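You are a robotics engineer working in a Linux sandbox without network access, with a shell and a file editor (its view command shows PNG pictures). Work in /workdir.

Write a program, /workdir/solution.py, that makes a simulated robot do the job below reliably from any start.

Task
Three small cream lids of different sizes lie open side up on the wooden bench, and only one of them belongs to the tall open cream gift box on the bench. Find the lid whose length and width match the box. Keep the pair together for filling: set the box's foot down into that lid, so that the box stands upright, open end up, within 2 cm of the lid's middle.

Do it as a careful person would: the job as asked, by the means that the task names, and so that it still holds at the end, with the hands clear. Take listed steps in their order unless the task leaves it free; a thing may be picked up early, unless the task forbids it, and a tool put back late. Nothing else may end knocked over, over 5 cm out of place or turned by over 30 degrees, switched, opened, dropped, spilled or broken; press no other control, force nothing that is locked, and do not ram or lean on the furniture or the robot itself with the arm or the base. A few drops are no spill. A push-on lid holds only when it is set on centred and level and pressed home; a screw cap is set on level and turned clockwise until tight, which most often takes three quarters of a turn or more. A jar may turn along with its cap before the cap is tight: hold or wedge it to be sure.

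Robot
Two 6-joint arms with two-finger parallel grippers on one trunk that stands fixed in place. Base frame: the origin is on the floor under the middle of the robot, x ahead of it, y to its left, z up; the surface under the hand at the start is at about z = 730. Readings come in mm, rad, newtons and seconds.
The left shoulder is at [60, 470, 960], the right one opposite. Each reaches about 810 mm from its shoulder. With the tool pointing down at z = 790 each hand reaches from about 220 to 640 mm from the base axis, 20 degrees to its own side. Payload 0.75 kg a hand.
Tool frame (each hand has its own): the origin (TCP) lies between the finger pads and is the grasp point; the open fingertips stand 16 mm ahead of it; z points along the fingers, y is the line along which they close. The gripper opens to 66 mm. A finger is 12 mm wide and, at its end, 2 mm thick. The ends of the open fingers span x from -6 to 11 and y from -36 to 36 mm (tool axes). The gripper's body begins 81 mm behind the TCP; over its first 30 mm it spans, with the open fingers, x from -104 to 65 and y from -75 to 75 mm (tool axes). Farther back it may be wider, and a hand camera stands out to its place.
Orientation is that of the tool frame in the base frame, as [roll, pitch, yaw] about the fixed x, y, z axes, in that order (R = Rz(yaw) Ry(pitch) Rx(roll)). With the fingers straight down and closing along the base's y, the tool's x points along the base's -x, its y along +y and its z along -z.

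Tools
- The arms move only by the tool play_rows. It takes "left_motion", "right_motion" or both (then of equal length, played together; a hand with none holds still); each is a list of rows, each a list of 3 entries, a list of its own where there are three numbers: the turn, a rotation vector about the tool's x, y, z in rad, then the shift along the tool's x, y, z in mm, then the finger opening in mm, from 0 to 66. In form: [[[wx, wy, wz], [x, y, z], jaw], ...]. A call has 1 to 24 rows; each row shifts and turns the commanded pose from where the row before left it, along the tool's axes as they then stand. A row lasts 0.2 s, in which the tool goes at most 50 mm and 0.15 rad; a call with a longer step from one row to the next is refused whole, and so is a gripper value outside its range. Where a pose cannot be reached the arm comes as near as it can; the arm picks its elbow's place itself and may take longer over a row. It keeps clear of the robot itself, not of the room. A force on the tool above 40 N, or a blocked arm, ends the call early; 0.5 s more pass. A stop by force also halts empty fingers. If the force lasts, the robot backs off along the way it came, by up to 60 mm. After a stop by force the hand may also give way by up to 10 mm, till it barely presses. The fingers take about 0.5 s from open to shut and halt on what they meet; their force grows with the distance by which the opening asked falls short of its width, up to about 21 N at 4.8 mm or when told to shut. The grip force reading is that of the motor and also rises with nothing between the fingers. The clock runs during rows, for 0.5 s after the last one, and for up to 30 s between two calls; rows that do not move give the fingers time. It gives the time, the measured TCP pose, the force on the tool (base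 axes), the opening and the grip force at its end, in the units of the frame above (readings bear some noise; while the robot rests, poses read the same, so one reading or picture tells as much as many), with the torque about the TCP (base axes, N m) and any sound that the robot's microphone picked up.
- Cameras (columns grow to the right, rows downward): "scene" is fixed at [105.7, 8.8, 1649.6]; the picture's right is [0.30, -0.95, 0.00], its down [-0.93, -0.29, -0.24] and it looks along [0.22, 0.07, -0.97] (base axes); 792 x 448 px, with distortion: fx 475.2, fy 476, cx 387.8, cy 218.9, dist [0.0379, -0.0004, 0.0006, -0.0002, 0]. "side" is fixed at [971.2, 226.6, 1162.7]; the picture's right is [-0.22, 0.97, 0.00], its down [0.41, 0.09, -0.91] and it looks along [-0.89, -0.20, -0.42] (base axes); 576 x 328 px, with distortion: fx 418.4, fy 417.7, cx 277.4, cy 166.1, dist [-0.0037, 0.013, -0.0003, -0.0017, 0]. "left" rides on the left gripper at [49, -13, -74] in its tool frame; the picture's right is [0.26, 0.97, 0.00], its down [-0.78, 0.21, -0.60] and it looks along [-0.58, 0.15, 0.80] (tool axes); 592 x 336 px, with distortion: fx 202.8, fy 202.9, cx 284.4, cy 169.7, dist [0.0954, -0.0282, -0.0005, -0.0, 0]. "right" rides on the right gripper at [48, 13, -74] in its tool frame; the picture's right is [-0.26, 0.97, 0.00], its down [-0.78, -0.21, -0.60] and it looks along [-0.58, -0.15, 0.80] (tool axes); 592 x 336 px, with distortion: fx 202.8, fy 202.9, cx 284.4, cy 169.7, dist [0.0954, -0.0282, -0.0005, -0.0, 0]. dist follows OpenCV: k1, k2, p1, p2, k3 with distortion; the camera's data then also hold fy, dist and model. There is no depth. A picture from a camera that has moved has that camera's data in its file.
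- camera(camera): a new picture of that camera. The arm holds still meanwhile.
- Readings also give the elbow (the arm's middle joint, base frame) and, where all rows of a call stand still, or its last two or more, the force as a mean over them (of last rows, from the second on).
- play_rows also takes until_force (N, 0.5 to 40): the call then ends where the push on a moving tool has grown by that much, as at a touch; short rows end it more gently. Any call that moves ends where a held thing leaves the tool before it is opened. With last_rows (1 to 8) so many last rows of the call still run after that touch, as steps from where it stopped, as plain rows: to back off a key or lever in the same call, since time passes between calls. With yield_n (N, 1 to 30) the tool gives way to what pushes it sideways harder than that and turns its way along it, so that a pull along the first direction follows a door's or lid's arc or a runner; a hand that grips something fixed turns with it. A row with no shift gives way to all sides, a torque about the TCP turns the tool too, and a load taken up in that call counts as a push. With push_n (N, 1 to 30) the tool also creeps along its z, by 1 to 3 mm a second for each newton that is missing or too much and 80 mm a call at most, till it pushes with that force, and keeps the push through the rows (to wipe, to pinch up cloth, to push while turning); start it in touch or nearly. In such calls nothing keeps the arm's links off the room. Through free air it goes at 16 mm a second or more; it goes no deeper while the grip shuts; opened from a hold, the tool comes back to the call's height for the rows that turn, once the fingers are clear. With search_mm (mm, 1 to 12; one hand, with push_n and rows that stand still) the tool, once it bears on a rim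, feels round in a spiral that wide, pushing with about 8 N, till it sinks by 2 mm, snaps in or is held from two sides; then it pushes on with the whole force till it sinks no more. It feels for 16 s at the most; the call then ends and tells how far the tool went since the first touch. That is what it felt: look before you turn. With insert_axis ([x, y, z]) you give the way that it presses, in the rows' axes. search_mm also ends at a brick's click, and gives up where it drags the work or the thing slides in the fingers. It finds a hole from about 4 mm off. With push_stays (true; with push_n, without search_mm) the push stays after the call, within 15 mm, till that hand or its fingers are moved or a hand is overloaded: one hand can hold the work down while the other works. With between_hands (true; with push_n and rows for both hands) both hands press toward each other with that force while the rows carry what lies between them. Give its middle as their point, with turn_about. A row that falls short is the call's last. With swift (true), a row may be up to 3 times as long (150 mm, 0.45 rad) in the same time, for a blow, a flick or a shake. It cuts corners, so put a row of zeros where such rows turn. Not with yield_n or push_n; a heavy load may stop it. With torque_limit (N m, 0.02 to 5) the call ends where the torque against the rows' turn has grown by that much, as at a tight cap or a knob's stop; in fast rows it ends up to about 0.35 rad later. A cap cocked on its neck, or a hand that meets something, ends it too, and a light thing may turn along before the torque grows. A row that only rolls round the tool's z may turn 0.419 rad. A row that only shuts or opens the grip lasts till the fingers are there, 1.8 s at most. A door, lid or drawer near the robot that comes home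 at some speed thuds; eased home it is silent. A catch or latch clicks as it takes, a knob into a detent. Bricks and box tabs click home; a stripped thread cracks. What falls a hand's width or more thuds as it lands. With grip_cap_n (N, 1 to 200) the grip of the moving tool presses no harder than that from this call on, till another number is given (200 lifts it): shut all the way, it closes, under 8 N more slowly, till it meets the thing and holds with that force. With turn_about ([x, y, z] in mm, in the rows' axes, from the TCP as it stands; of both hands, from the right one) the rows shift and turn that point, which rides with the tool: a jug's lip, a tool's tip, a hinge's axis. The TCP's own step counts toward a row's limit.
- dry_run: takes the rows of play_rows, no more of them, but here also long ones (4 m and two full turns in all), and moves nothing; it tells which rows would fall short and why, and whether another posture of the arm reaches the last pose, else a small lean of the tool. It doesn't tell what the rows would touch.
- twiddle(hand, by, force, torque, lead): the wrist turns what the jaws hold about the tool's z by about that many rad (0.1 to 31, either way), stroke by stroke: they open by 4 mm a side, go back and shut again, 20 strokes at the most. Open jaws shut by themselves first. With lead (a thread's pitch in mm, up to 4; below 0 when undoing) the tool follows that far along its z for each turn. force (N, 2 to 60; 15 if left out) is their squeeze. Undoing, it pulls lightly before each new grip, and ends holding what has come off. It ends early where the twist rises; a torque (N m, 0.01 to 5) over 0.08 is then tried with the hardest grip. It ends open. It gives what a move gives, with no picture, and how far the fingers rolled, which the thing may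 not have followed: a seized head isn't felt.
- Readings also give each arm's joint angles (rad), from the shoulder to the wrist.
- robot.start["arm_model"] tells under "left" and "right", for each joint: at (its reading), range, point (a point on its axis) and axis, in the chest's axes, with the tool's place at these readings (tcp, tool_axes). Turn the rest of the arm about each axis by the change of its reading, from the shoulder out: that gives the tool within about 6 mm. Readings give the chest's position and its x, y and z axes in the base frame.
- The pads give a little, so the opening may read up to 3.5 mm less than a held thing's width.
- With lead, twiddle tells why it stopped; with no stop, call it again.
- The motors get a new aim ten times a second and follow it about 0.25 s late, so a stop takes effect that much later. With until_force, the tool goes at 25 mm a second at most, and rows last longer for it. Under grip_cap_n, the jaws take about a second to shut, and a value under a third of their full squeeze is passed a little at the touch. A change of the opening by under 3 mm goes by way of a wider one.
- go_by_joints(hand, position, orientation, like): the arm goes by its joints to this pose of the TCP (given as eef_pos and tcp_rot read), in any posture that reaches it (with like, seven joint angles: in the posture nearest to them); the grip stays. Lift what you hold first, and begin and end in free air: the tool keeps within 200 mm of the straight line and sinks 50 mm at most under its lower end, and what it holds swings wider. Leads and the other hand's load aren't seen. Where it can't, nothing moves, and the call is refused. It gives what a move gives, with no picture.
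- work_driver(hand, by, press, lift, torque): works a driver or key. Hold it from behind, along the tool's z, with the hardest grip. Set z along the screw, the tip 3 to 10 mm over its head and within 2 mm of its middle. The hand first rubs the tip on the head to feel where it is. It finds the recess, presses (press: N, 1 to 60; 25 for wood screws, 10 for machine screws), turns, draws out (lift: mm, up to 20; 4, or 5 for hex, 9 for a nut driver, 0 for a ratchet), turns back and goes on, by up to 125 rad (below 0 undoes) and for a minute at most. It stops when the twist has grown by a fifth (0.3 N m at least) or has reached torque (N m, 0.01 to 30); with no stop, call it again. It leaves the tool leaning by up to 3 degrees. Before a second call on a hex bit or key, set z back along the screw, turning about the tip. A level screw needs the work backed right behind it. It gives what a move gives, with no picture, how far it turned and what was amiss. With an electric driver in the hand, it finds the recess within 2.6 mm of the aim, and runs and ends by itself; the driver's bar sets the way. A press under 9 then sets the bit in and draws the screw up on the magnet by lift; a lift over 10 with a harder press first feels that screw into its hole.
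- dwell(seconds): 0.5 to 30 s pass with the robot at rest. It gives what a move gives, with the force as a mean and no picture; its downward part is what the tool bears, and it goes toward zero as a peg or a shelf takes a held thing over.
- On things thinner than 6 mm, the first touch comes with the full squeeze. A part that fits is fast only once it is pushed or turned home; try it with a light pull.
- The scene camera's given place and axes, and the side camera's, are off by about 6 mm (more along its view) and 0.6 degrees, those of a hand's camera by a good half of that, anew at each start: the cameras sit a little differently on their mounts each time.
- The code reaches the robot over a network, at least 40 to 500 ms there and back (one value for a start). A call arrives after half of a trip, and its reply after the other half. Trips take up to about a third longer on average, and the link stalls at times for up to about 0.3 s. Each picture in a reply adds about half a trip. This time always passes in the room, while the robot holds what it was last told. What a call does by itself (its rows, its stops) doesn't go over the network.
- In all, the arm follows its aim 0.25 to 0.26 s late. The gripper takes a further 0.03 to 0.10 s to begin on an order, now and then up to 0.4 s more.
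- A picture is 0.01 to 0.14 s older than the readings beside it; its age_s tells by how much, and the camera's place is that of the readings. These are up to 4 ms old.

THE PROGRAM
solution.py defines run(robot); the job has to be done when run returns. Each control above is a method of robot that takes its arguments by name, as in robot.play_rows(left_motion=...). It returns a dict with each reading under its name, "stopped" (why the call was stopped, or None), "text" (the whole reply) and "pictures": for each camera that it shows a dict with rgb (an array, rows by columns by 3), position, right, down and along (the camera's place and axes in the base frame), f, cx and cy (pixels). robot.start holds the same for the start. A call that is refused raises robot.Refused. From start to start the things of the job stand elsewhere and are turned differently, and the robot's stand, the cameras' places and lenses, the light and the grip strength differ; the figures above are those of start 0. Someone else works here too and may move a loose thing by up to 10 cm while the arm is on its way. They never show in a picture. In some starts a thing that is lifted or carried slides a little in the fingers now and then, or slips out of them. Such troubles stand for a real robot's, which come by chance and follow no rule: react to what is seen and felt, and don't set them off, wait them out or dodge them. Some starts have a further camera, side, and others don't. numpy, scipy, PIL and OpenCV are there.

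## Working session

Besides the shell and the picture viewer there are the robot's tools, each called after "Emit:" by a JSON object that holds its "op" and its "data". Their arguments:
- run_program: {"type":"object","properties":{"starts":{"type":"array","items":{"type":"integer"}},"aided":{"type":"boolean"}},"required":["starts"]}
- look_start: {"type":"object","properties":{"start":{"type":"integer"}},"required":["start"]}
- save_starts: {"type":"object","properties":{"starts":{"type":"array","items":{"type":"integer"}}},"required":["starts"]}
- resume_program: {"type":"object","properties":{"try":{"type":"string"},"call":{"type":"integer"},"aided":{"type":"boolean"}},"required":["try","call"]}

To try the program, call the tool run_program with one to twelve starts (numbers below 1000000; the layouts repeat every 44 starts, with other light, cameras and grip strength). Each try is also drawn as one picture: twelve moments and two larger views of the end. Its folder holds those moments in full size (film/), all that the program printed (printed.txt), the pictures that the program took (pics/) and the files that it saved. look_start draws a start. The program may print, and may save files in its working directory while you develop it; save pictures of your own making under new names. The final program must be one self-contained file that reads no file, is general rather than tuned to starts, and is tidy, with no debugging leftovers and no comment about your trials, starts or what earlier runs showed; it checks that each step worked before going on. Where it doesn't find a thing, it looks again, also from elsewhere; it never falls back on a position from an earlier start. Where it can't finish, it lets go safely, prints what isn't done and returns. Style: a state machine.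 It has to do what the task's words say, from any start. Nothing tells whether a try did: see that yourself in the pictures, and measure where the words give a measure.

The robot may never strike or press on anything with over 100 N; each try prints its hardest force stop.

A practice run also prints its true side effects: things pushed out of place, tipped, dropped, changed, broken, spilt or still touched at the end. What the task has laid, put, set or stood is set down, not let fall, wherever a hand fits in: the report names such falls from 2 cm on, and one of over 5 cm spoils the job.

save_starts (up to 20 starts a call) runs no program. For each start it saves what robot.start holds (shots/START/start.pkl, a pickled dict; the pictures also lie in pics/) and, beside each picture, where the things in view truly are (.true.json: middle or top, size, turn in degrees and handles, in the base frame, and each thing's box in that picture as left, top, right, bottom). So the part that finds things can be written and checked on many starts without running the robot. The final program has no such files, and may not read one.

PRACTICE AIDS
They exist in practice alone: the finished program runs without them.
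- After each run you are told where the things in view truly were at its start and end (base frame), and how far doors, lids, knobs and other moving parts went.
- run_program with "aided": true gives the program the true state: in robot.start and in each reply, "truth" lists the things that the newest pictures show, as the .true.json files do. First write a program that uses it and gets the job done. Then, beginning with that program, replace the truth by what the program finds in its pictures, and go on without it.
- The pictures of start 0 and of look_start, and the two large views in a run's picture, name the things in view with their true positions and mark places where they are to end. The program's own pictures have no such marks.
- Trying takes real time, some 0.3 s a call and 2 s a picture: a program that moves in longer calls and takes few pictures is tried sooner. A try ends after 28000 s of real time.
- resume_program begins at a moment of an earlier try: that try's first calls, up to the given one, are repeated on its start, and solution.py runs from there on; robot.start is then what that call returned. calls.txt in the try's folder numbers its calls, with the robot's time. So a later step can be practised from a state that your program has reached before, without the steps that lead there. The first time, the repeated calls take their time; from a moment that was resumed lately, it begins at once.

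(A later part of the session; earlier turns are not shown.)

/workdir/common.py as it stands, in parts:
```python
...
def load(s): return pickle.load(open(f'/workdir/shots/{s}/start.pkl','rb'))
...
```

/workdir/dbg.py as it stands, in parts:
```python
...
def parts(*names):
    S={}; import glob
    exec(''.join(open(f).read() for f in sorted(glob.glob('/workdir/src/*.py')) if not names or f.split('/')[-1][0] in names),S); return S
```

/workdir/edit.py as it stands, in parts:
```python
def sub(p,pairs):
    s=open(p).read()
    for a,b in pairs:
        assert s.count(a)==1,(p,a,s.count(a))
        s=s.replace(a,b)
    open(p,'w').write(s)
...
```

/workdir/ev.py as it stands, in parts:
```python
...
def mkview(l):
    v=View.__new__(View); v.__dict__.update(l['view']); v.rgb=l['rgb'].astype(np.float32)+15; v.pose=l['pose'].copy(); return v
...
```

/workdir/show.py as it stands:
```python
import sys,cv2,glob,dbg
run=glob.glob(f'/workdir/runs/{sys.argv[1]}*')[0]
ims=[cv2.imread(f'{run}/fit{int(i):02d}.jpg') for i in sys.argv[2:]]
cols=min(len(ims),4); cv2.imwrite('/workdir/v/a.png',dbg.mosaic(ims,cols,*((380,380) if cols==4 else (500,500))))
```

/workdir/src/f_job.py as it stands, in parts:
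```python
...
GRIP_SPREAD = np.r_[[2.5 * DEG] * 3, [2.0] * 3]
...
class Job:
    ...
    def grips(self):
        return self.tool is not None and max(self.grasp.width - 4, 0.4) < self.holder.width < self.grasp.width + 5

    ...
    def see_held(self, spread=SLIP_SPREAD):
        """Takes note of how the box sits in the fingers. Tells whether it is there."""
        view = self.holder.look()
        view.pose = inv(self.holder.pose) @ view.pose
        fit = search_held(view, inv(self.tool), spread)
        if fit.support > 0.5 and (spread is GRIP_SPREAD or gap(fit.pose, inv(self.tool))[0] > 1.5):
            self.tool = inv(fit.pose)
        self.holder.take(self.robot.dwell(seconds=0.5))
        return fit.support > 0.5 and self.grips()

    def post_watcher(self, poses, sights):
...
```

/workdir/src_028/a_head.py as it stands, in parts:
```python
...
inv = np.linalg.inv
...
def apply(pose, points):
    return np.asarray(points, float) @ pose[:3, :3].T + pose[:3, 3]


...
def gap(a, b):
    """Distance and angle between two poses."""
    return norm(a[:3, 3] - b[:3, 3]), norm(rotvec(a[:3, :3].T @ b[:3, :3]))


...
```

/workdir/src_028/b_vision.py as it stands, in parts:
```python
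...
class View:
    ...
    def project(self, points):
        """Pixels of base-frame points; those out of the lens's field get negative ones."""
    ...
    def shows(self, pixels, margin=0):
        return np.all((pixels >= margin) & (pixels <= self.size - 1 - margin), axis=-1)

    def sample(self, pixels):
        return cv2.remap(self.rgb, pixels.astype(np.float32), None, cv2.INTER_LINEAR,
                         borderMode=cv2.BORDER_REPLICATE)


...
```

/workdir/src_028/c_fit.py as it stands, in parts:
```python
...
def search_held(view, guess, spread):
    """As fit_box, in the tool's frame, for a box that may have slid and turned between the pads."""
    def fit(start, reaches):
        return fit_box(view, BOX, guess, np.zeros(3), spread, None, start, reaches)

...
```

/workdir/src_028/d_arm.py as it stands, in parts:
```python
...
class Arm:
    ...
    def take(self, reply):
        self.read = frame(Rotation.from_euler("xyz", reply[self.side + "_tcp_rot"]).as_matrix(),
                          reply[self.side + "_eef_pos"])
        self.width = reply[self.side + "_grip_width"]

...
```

```bash
cd /workdir && python3 show.py 028_start71 6 7 10 13 14 5 && cat t_held.py
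```

```text
# replay the in-hand fits of logged runs as a chain with another prior
import pickle,sys,glob,time,numpy as np,cv2,dbg
from multiprocessing import Pool
from ev import mkview
S=dbg.parts(); globals().update(S)
np.set_printoptions(precision=1,suppress=True,linewidth=200)
SP=np.array([0.3*DEG,12*DEG,0.3*DEG,10,0.08,10])
def one(run):
    L=pickle.load(open(run+'/log.pkl','rb')); F=[l for l in L if l['kind']=='fit']; out=[]; g=None
    for i,l in enumerate(F):
        if l['state']=='approach': g=None
        if l['fn']!='<lambda>' and l['fn']!='search_held': continue
        v=mkview(l)
        if g is None: g=l['fit'][0]; continue
        f=search_held(v,g,SP); D=inv(f.pose)[:3,3]-inv(g)[:3,3]
        if abs(f.support-l['fit'][1])>0.03 or norm(D)>2 or gap(f.pose,l['fit'][0])[0]>2:
            out.append(f'{run[5:]} #{i} {l["state"][:6]:6} old {l["fit"][1]:.2f}/{l["fit"][2]:.0f} new {f.support:.2f}/{f.pieces:.0f} slide {D} turn {rotvec((f.pose@inv(g))[:3,:3])/DEG} vs old {f.pose[:3,3]-l["fit"][0][:3,3]}')
        if f.support>0.5 and gap(f.pose,g)[0]>1.5: g=f.pose
    return out
if __name__=='__main__':
    R=sorted(sum([glob.glob(f'runs/{a}*') for a in sys.argv[1:]],[]))
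    with Pool(4) as P:
        for o in P.map(one,R): o and print('\n'.join(o))
```

View /workdir/v/a.png

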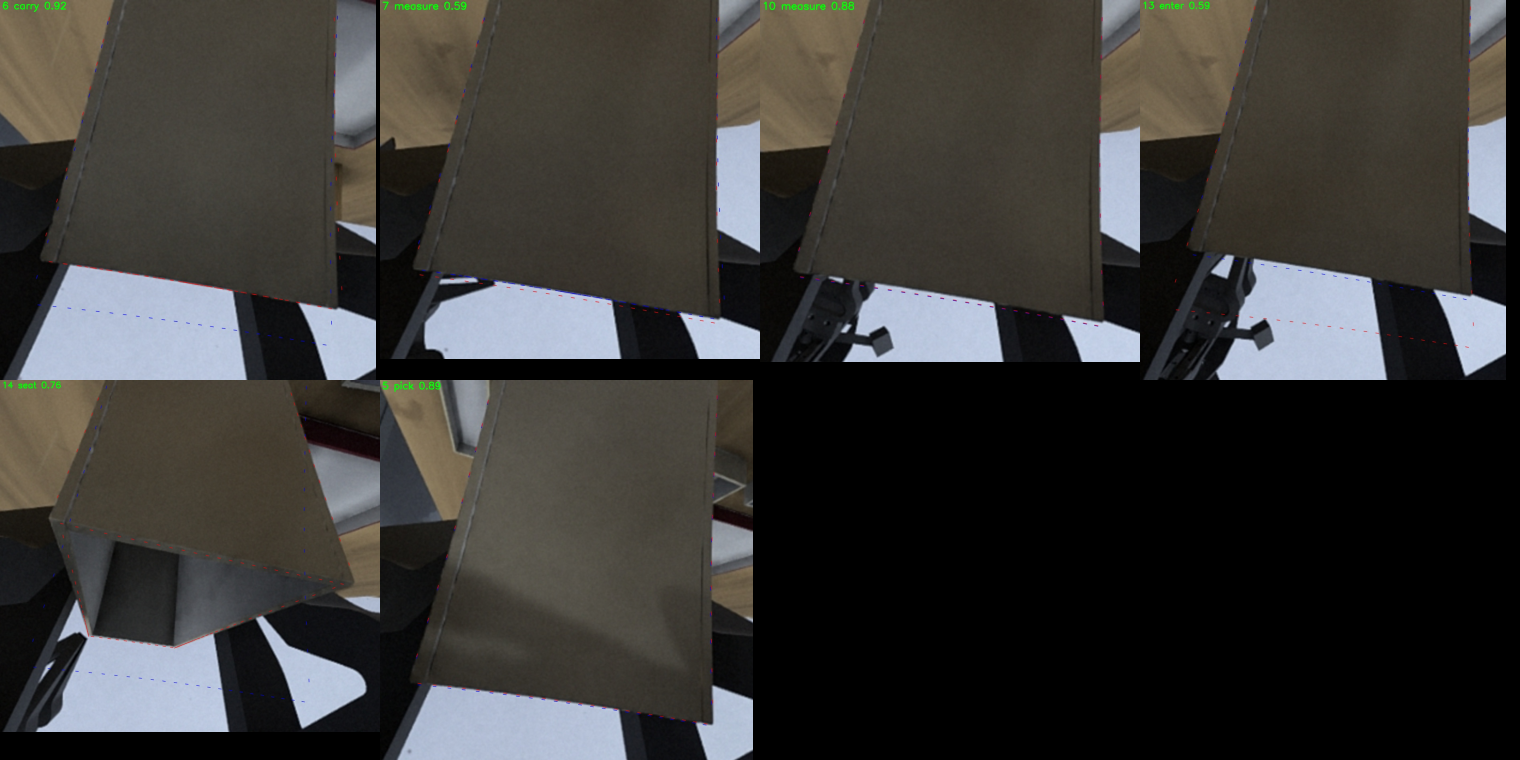

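```bash
cd /workdir && cat > t_blk.py <<'E'
import pickle,sys,glob,time,numpy as np,cv2,dbg
from ev import mkview
S=dbg.parts(); globals().update(S)
np.set_printoptions(precision=1,suppress=True,linewidth=200)
rows=[]
for run in sorted(glob.glob('runs/01[89]*')+glob.glob('runs/02*')):
    if not os.path.exists(run+'/log.pkl') if (os:=__import__('os')) else 0: continue
    L=pickle.load(open(run+'/log.pkl','rb')); F=[l for l in L if l['kind']=='fit']
    for i,l in enumerate(F):
        if l['fn'] not in('<lambda>','search_held'): continue
        v=mkview(l); P=l['fit'][0]
        eye=apply(inv(P),v.eye)
        # the end wall that faces the camera
        sx=np.sign(eye[0]); pts=np.array([(sx*44.5,y,z) for y in(-15,0,15) for z in (40,60,80,100,108)],float)
        px=v.project(apply(P,pts)); ok=v.shows(px,2)
        lv=v.sample(px[ok][None])[0,:,0] if ok.any() else [0]
        rows.append((run[5:],i,l['state'],l['fit'][1],l['fit'][2],v.black,np.min(lv),np.median(lv),np.percentile(v.rgb[...,0],3),np.percentile(v.rgb[...,0],10),*eye))
print(len(rows))
A=np.array([r[3:] for r in rows])
print('sup n black wallmin wallmed p3 p10 eye'); print(np.percentile(A,[0,2,10,50,90,100],axis=0))
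for r in rows:
    if r[3]<0.7 or r[4]<22: print(r[:3],np.array(r[3:])*np.r_[100,[1]*9])
E
python3 t_blk.py
```

```text
299
sup n black wallmin wallmed p3 p10 eye
[[   0.5   12.6   44.6   15.    70.9   23.    27.  -136.5  -75.7   40.4]
 [   0.6   25.    50.    16.6   79.3   24.    30.  -120.1  -74.5   87.2]
 [   0.7   33.2   54.3   20.4   93.4   27.    33.  -106.3  -70.7  105.8]
 [   0.8   60.7   65.5   83.7  125.3   31.    39.   -71.1   11.1  130.8]
 [   0.9   82.1   79.6  136.7  164.2   37.    47.   -31.1   69.4  150. ]
 [   1.    98.1   94.7  205.3  208.8   42.    56.   -27.8   74.9  157.7]]
('019_start24', 14, 'seat') [ 68.8  56.4  74.5 129.  141.2  38.   44.  -67.4 -10.2 121.1]
('020_start30', 10, 'measure') [ 65.7  49.3  70.2  82.9  86.8  26.   34.  -75.2  -6.9 116.3]
('021_start44', 12, 'pick') [ 64.8  55.1  60.1 109.9 136.2  31.   38.  -95.6  20.9 113. ]
('021_start44', 21, 'pick') [ 69.3  54.1  56.9 117.7 136.1  33.   40.  -97.2  16.9 117.4]
('021_start44', 28, 'pick') [ 68.7  50.1  59.  107.5 137.9  30.   38.  -92.2  12.2 115.6]
('021_start44', 29, 'pick') [ 68.9  52.3  55.4 103.3 129.1  32.   39.  -92.1  12.4 115.8]
('021_start44', 30, 'carry') [ 68.8  44.   69.5 101.2 137.7  35.   45.  -92.9  12.7 113.1]
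('021_start44', 34, 'measure') [ 67.3  42.4  71.3  92.8 123.1  36.   42.  -92.9  12.9 113.1]
('022_start45', 19, 'measure') [ 63.3  62.7  73.8 123.1 139.9  34.   39.  -68.2 -12.4 134.9]
('022_start49', 26, 'seat') [ 69.   71.1  59.4  22.2  85.4  31.   39.  -56.5 -70.6 149.8]
('024_start46', 13, 'enter') [  63.    22.1   83.9   90.9  126.    38.    46.  -113.5  -14.1   98.1]
('025_start51', 14, 'seat') [ 46.8  32.3  53.3  34.9  87.9  29.   35.  -56.4 -72.5 126.4]
('027_start61', 5, 'pick') [ 67.3  43.1  55.4  15.  131.8  30.   38.  -32.2  62.2 149.6]
('027_start61', 6, 'carry') [ 60.6  46.1  58.7  23.3 151.5  31.   44.  -32.4  61.2 149. ]
('027_start61', 7, 'measure') [ 55.   39.1  68.8  31.3 154.6  30.   48.  -32.7  60.5 149.2]
('027_start61', 10, 'measure') [ 58.3  42.6  66.6  32.5 177.4  29.   50.  -32.7  60.4 149.2]
('027_start61', 13, 'enter') [ 51.3  39.5  62.6  29.7 174.6  31.   51.  -32.4  61.5 150.8]
('027_start61', 14, 'seat') [ 56.1  43.2  56.9  36.9 106.4  31.   43.  -32.6  61.8 150. ]
('027_start63', 5, 'pick') [ 65.8  29.6  59.  101.8 127.4  31.   43.  -84.2  15.4 102.7]
('028_start71', 7, 'measure') [ 59.2  18.9  70.6  71.5  77.9  26.   30.  -80.1 -12.3 111.6]
('028_start71', 10, 'measure') [ 88.4  15.   70.6  70.9  77.8  25.   30.  -80.1 -12.3 111.7]
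('028_start71', 13, 'enter') [ 59.5  19.6  70.2  28.3  74.7  25.   30.  -80.1 -12.4 105. ]
('028_start71', 27, 'measure') [ 64.2  12.8  66.2  64.8  79.2  29.   34.  -78.9 -12.9 106.5]
('028_start71', 30, 'enter') [ 70.   12.6  65.5  65.9  82.   28.   34.  -78.9 -13.  106.6]
```

```bash
cd /workdir && cat ev.py | head -20 && cat > t_held2.py <<'E'
# replay the in-hand fits (each from its logged guess) with another black level
import pickle,sys,glob,time,os,numpy as np,cv2,dbg
from multiprocessing import Pool
from ev import mkview
cv2.setNumThreads(1)
S=dbg.parts(); globals().update(S)
np.set_printoptions(precision=1,suppress=True,linewidth=200)
def one(run):
    if not os.path.exists(run+'/log.pkl'): return []
    L=pickle.load(open(run+'/log.pkl','rb')); F=[l for l in L if l['kind']=='fit']; out=[]
    for i,l in enumerate(F):
        if l['fn']!='<lambda>' and l['fn']!='search_held': continue
        v=mkview(l); g=l['args'][1]; sp=l['args'][3]
        a=search_held(v,g,sp)
        v.black=min(v.black,K*np.percentile(v.rgb[...,0],3))
        f=search_held(v,g,sp)
        out.append((f'{run[5:]} #{i} {l["state"][:6]:6}',a.support,a.pieces,f.support,f.pieces,inv(a.pose)[:3,3]-inv(g)[:3,3],inv(f.pose)[:3,3]-inv(g)[:3,3],gap(a.pose,f.pose)[0]))
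    return out
K=float(sys.argv[1])
if __name__=='__main__':
    R=sorted(glob.glob('runs/01[89]*')+glob.glob('runs/02*'))
    with Pool(2) as P: O=sum(P.map(one,R),[])
    A=np.array([o[1:5] for o in O]); print(np.percentile(A*[100,1,100,1],[0,2,10,50],axis=0))
    for o in O:
        if o[7]>1 or abs(o[1]-o[3])>0.08: print(o[0],'%.2f/%.0f -> %.2f/%.0f'%o[1:5],o[5],o[6],'%.1f'%o[7])
E
time python3 t_held2.py 2.0
```

```text
# re-fit logged watcher pictures with the current code and compare with truth
import pickle, dbg, sys, glob, numpy as np
S=dbg.parts(); globals().update(S)
np.set_printoptions(precision=1,suppress=True,linewidth=200)
def mkview(l):
    v=View.__new__(View); v.__dict__.update(l['view']); v.rgb=l['rgb'].astype(np.float32)+15; v.pose=l['pose'].copy(); return v
def pairs(run):
    L=pickle.load(open(run+'/log.pkl','rb')); tr={l['call']:l['reply'].get('truth') for l in L if l['kind']=='camera'}
    F=[l for l in L if l['kind']=='fit']
    for i,(a,b) in enumerate(zip(F,F[1:])):
        if a['call']==b['call'] and a['args'][0][2]<50<b['args'][0][2] and tr.get(a['call']):
            T={t['name']:t for t in tr[a['call']]}
            if 'wide gift box' in T and 'wide gift box lid' in T: yield i,a,b,T['wide gift box'],T['wide gift box lid']
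if __name__=='__main__':
  for run in sorted(sum([glob.glob(f'runs/{a}*') for a in sys.argv[1:]],[])):
    print(run)
    for i,a,b,tb,tl in pairs(run):
        lid=b['args'][4][0]; box=b['fit'][0]
        est=apply(box,(0,0,56.5))-apply(lid,(0,0,11)); true=np.array(tb['centre'])-tl['centre']
        eye=b['pose'][:3,3]; s=unit(apply(lid,(0,0,40))-eye); e=est-true
[[46.8 12.6 46.8 22.8]
 [59.5 25.  64.6 28.3]
 [72.6 33.2 73.  34. ]
 [81.7 60.7 82.2 60.7]]
024_start46 #13 enter  0.63/22 -> 0.66/30 [ 0.3  0.  -0.4] [-1.9  0.   0.2] 3.0
024_start46 #14 seat   0.82/31 -> 0.69/32 [ 0.4  0.  -0.4] [-1.3 -0.  -0.1] 2.4
027_start60 #21 seat   0.87/33 -> 0.89/41 [ 0.8  0.  -0.2] [-0.5  0.  -0.1] 1.5
028_start71 #7 measur 0.59/19 -> 0.89/32 [-0.2  0.   0.5] [-0.2  0.   1.1] 0.6
028_start71 #13 enter  0.59/20 -> 0.90/33 [ 0.   0.  -6.6] [ 0.  -0.   0.6] 7.2
028_start71 #30 enter  0.70/13 -> 0.80/24 [-0.9 -0.2 -0.2] [-0.4 -0.1 -0.1] 0.5
real	2m23.300s
user	4m32.254s
sys	0m0.519s
```

```bash
cd /workdir && python3 - <<'E'
from edit import *
sub('src/f_job.py',[('''        view.pose = inv(self.holder.pose) @ view.pose
''','''        view.pose = inv(self.holder.pose) @ view.pose
        view.black = min(view.black, 2 * np.percentile(view.rgb[..., 0], 3))    # the hand shades the box
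''')])
E
python3 show.py 027_start61 4 5 7 13 14 3; grep -E "plan |in hand" runs/027_start61/out.txt
```

```text
STATE plan call 3 
   plan right width 2.0 lean 20 [-43.5  -6.5  99. ] box [458.1  -1.3] 135 lid [ 545.6 -151.7] 28
   in hand True [-0.2 -1.2 -2.6] [-2.   0.8  1. ] width 0.9
   in hand True [-0.1  0.2 -2.8] [-1.2 -0.2  0.8] width 0.9
   in hand True [-0.1  0.2 -2.8] [-1.2 -0.2  0.8] width 0.9
   in hand True [-0.1  0.2 -2.8] [-1.2 -0.2  0.8] width 0.9
   in hand True [-0.1  0.2 -2.8] [-1.2 -0.2  0.8] width 0.9
   in hand True [-0.1  0.1 -2.4] [-0.5  0.1  1.2] width 0.9
   in hand True [-0.1  0.1 -2.4] [-0.5  0.1  1.2] width 0.9
```

View /workdir/v/a.png

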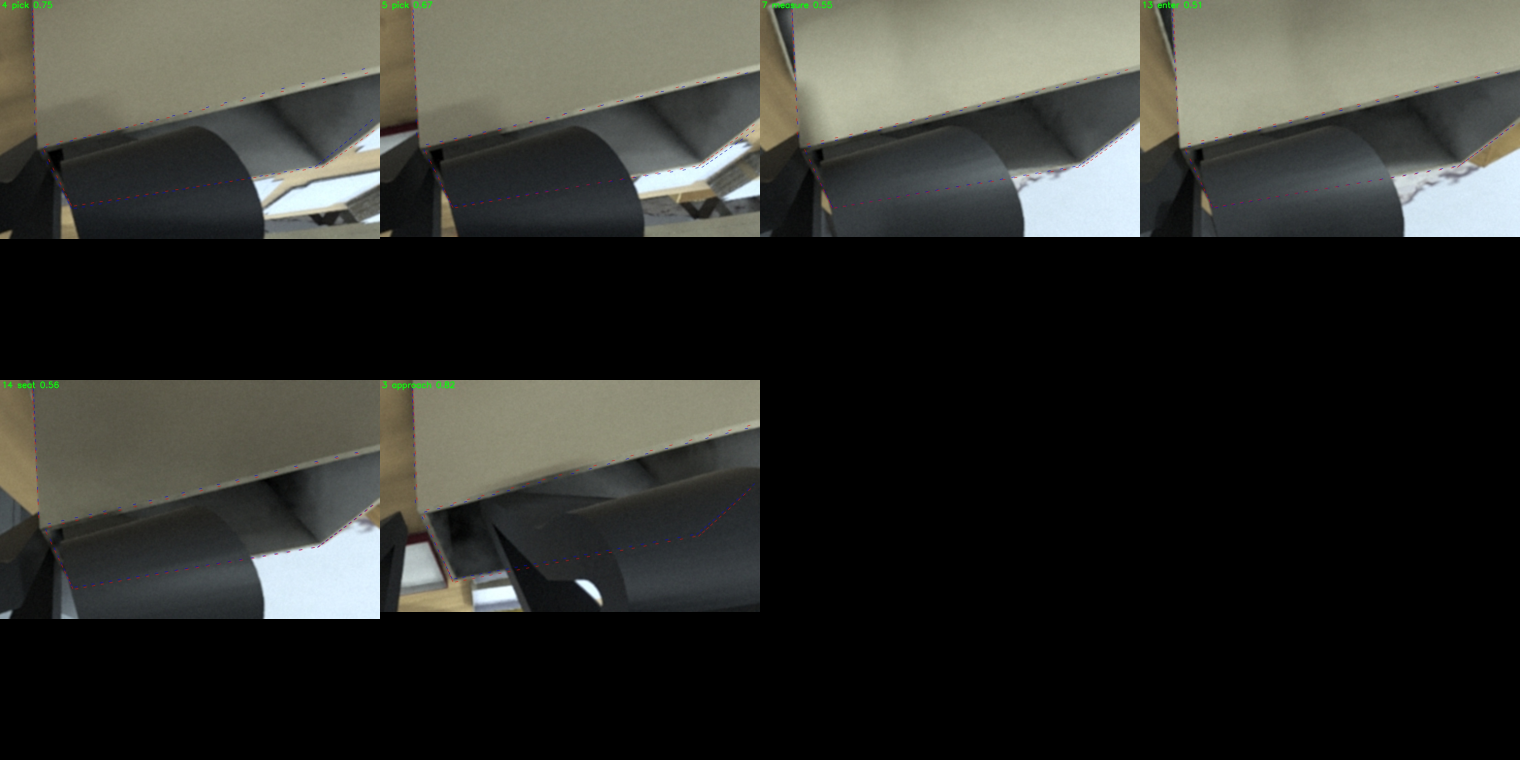

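```bash
cd /workdir && python3 - <<'E'
from edit import *
sub('src/f_job.py',[('''        if fit.support > 0.5 and (spread is GRIP_SPREAD or gap(fit.pose, inv(self.tool))[0] > 1.5):
            self.tool = inv(fit.pose)
        self.holder.take(self.robot.dwell(seconds=0.5))
        return fit.support > 0.5 and self.grips()
''','''        moved = spread is GRIP_SPREAD or gap(fit.pose, inv(self.tool))[0] > 1.5
        seen = fit.support > (0.5 if moved else 0.35)
        if seen and moved:
            self.tool = inv(fit.pose)
        self.holder.take(self.robot.dwell(seconds=0.5))
        return seen and self.grips()
''')])
E
cat inject.json; ./build.sh
```

```text
{}
```

Emit:
{"op": "run_program", "data": {"starts": [148], "aided": true}}

```text
start 148: the program ran to its end; ended at 113 s after 55 calls; force stops 0; side effects: none; picture: runs/032_start148/film.png
truly, at the start (base frame, mm): wide gift box middle [349.0, -30.0, 786.0], turned -45.0 degrees; wide gift box lid middle [629.0, -52.0, 741.0], turned -179.0 degrees; slim gift box lid middle [391.0, 164.0, 741.0], turned -45.0 degrees; maroon gift box lid middle [504.0, -133.0, 736.0], turned -45.0 degrees; front left blank near short wall middle [409.0, 277.0, 731.0], turned to 0.0 degrees (shut 0.0, open 90.0); front right blank near short wall middle [524.0, 162.0, 731.0], turned to 0.0 degrees (shut 0.0, open 90.0); box blank middle [453.0, 325.0, 731.0], turned -42.0 degrees; front left blank right long wall middle [497.0, 285.0, 731.0], turned to 0.0 degrees (shut 0.0, open 90.0); front right blank left long wall middle [533.0, 250.0, 731.0], turned to 0.0 degrees (shut 0.0, open 90.0); front left blank left long wall middle [408.0, 365.0, 731.0], turned to 0.0 degrees (shut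 0.0, open 90.0); box blank middle [573.0, 205.0, 731.0], turned -49.0 degrees; front left blank far short wall middle [496.0, 374.0, 731.0], turned to 0.0 degrees (shut 0.0, open 90.0); front right blank right long wall middle [612.0, 160.0, 731.0], turned to 0.0 degrees (shut 0.0, open 90.0); batch card middle [304.0, 431.0, 731.0], turned -45.0 degrees
truly, at the end (base frame, mm): wide gift box middle [619.0, -62.0, 788.0], turned 1.0 degrees; wide gift box lid middle [618.0, -62.0, 741.0], turned -179.0 degrees; batch card middle [304.0, 431.0, 731.0], turned -45.0 degrees; ink pad middle [240.0, 580.0, 738.0], turned -45.0 degrees; bone folder middle [399.0, 520.0, 733.0], turned -37.0 degrees; front left blank left long wall middle [408.0, 365.0, 731.0], turned to 0.0 degrees (shut 0.0, open 90.0); rubber stamp middle [191.0, 672.0, 769.0], turned -45.0 degrees; box blank middle [453.0, 325.0, 731.0], turned -42.0 degrees; front left blank near short wall middle [409.0, 277.0, 731.0], turned to 0.0 degrees (shut 0.0, open 90.0); front left blank far short wall middle [496.0, 374.0, 731.0], turned to 0.0 degrees (shut 0.0, open 90.0); banded bundle of 20 blanks middle [516.0, 615.0, 750.0], turned -43.0 degrees; front left blank right long wall middle [497.0, 285.0, 731.0], turned to 0.0 degrees (shut 0.0, open 90.0); top bench blank near short wall middle [564.0, 433.0, 735.0], turned to -0.0 degrees (shut 0.0, open 90.0); middle bench blank near short wall middle [562.0, 435.0, 733.0], turned to 0.0 degrees (shut 0.0, open 90.0); bottom bench blank near short wall middle [563.0, 434.0, 731.0], turned to 0.0 degrees (shut 0.0, open 90.0); top bench blank left long wall middle [564.0, 522.0, 735.0], turned to -0.0 degrees (shut 0.0, open 90.0)
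truly, parts that move: front left blank near short wall turns from 0 (shut) to 90 (open) degrees: 0 at the start, 0 to 0 on the way, 0 at the end; front right blank near short wall turns from 0 (shut) to 90 (open) degrees: 0 at the start, 0 to 0 on the way, 0 at the end; front left blank right long wall turns from 0 (shut) to 90 (open) degrees: 0 at the start, 0 to 0 on the way, 0 at the end; front right blank left long wall turns from 0 (shut) to 90 (open) degrees: 0 at the start, 0 to 0 on the way, 0 at the end; front left blank left long wall turns from 0 (shut) to 90 (open) degrees: 0 at the start, 0 to 0 on the way, 0 at the end; front left blank far short wall turns from 0 (shut) to 90 (open) degrees: 0 at the start, 0 to 0 on the way, 0 at the end; front right blank right long wall turns from 0 (shut) to 90 (open) degrees: 0 at the start, 0 to 0 on the way, 0 at the end; top bench blank near short wall turns from 0 (shut) to 90 (open) degrees: -0 at the start, -0 to -0 on the way, -0 at the end
Done: the box stands in its lid.
survey plan approach pick carry tilt measure enter seat release inspect verify
```

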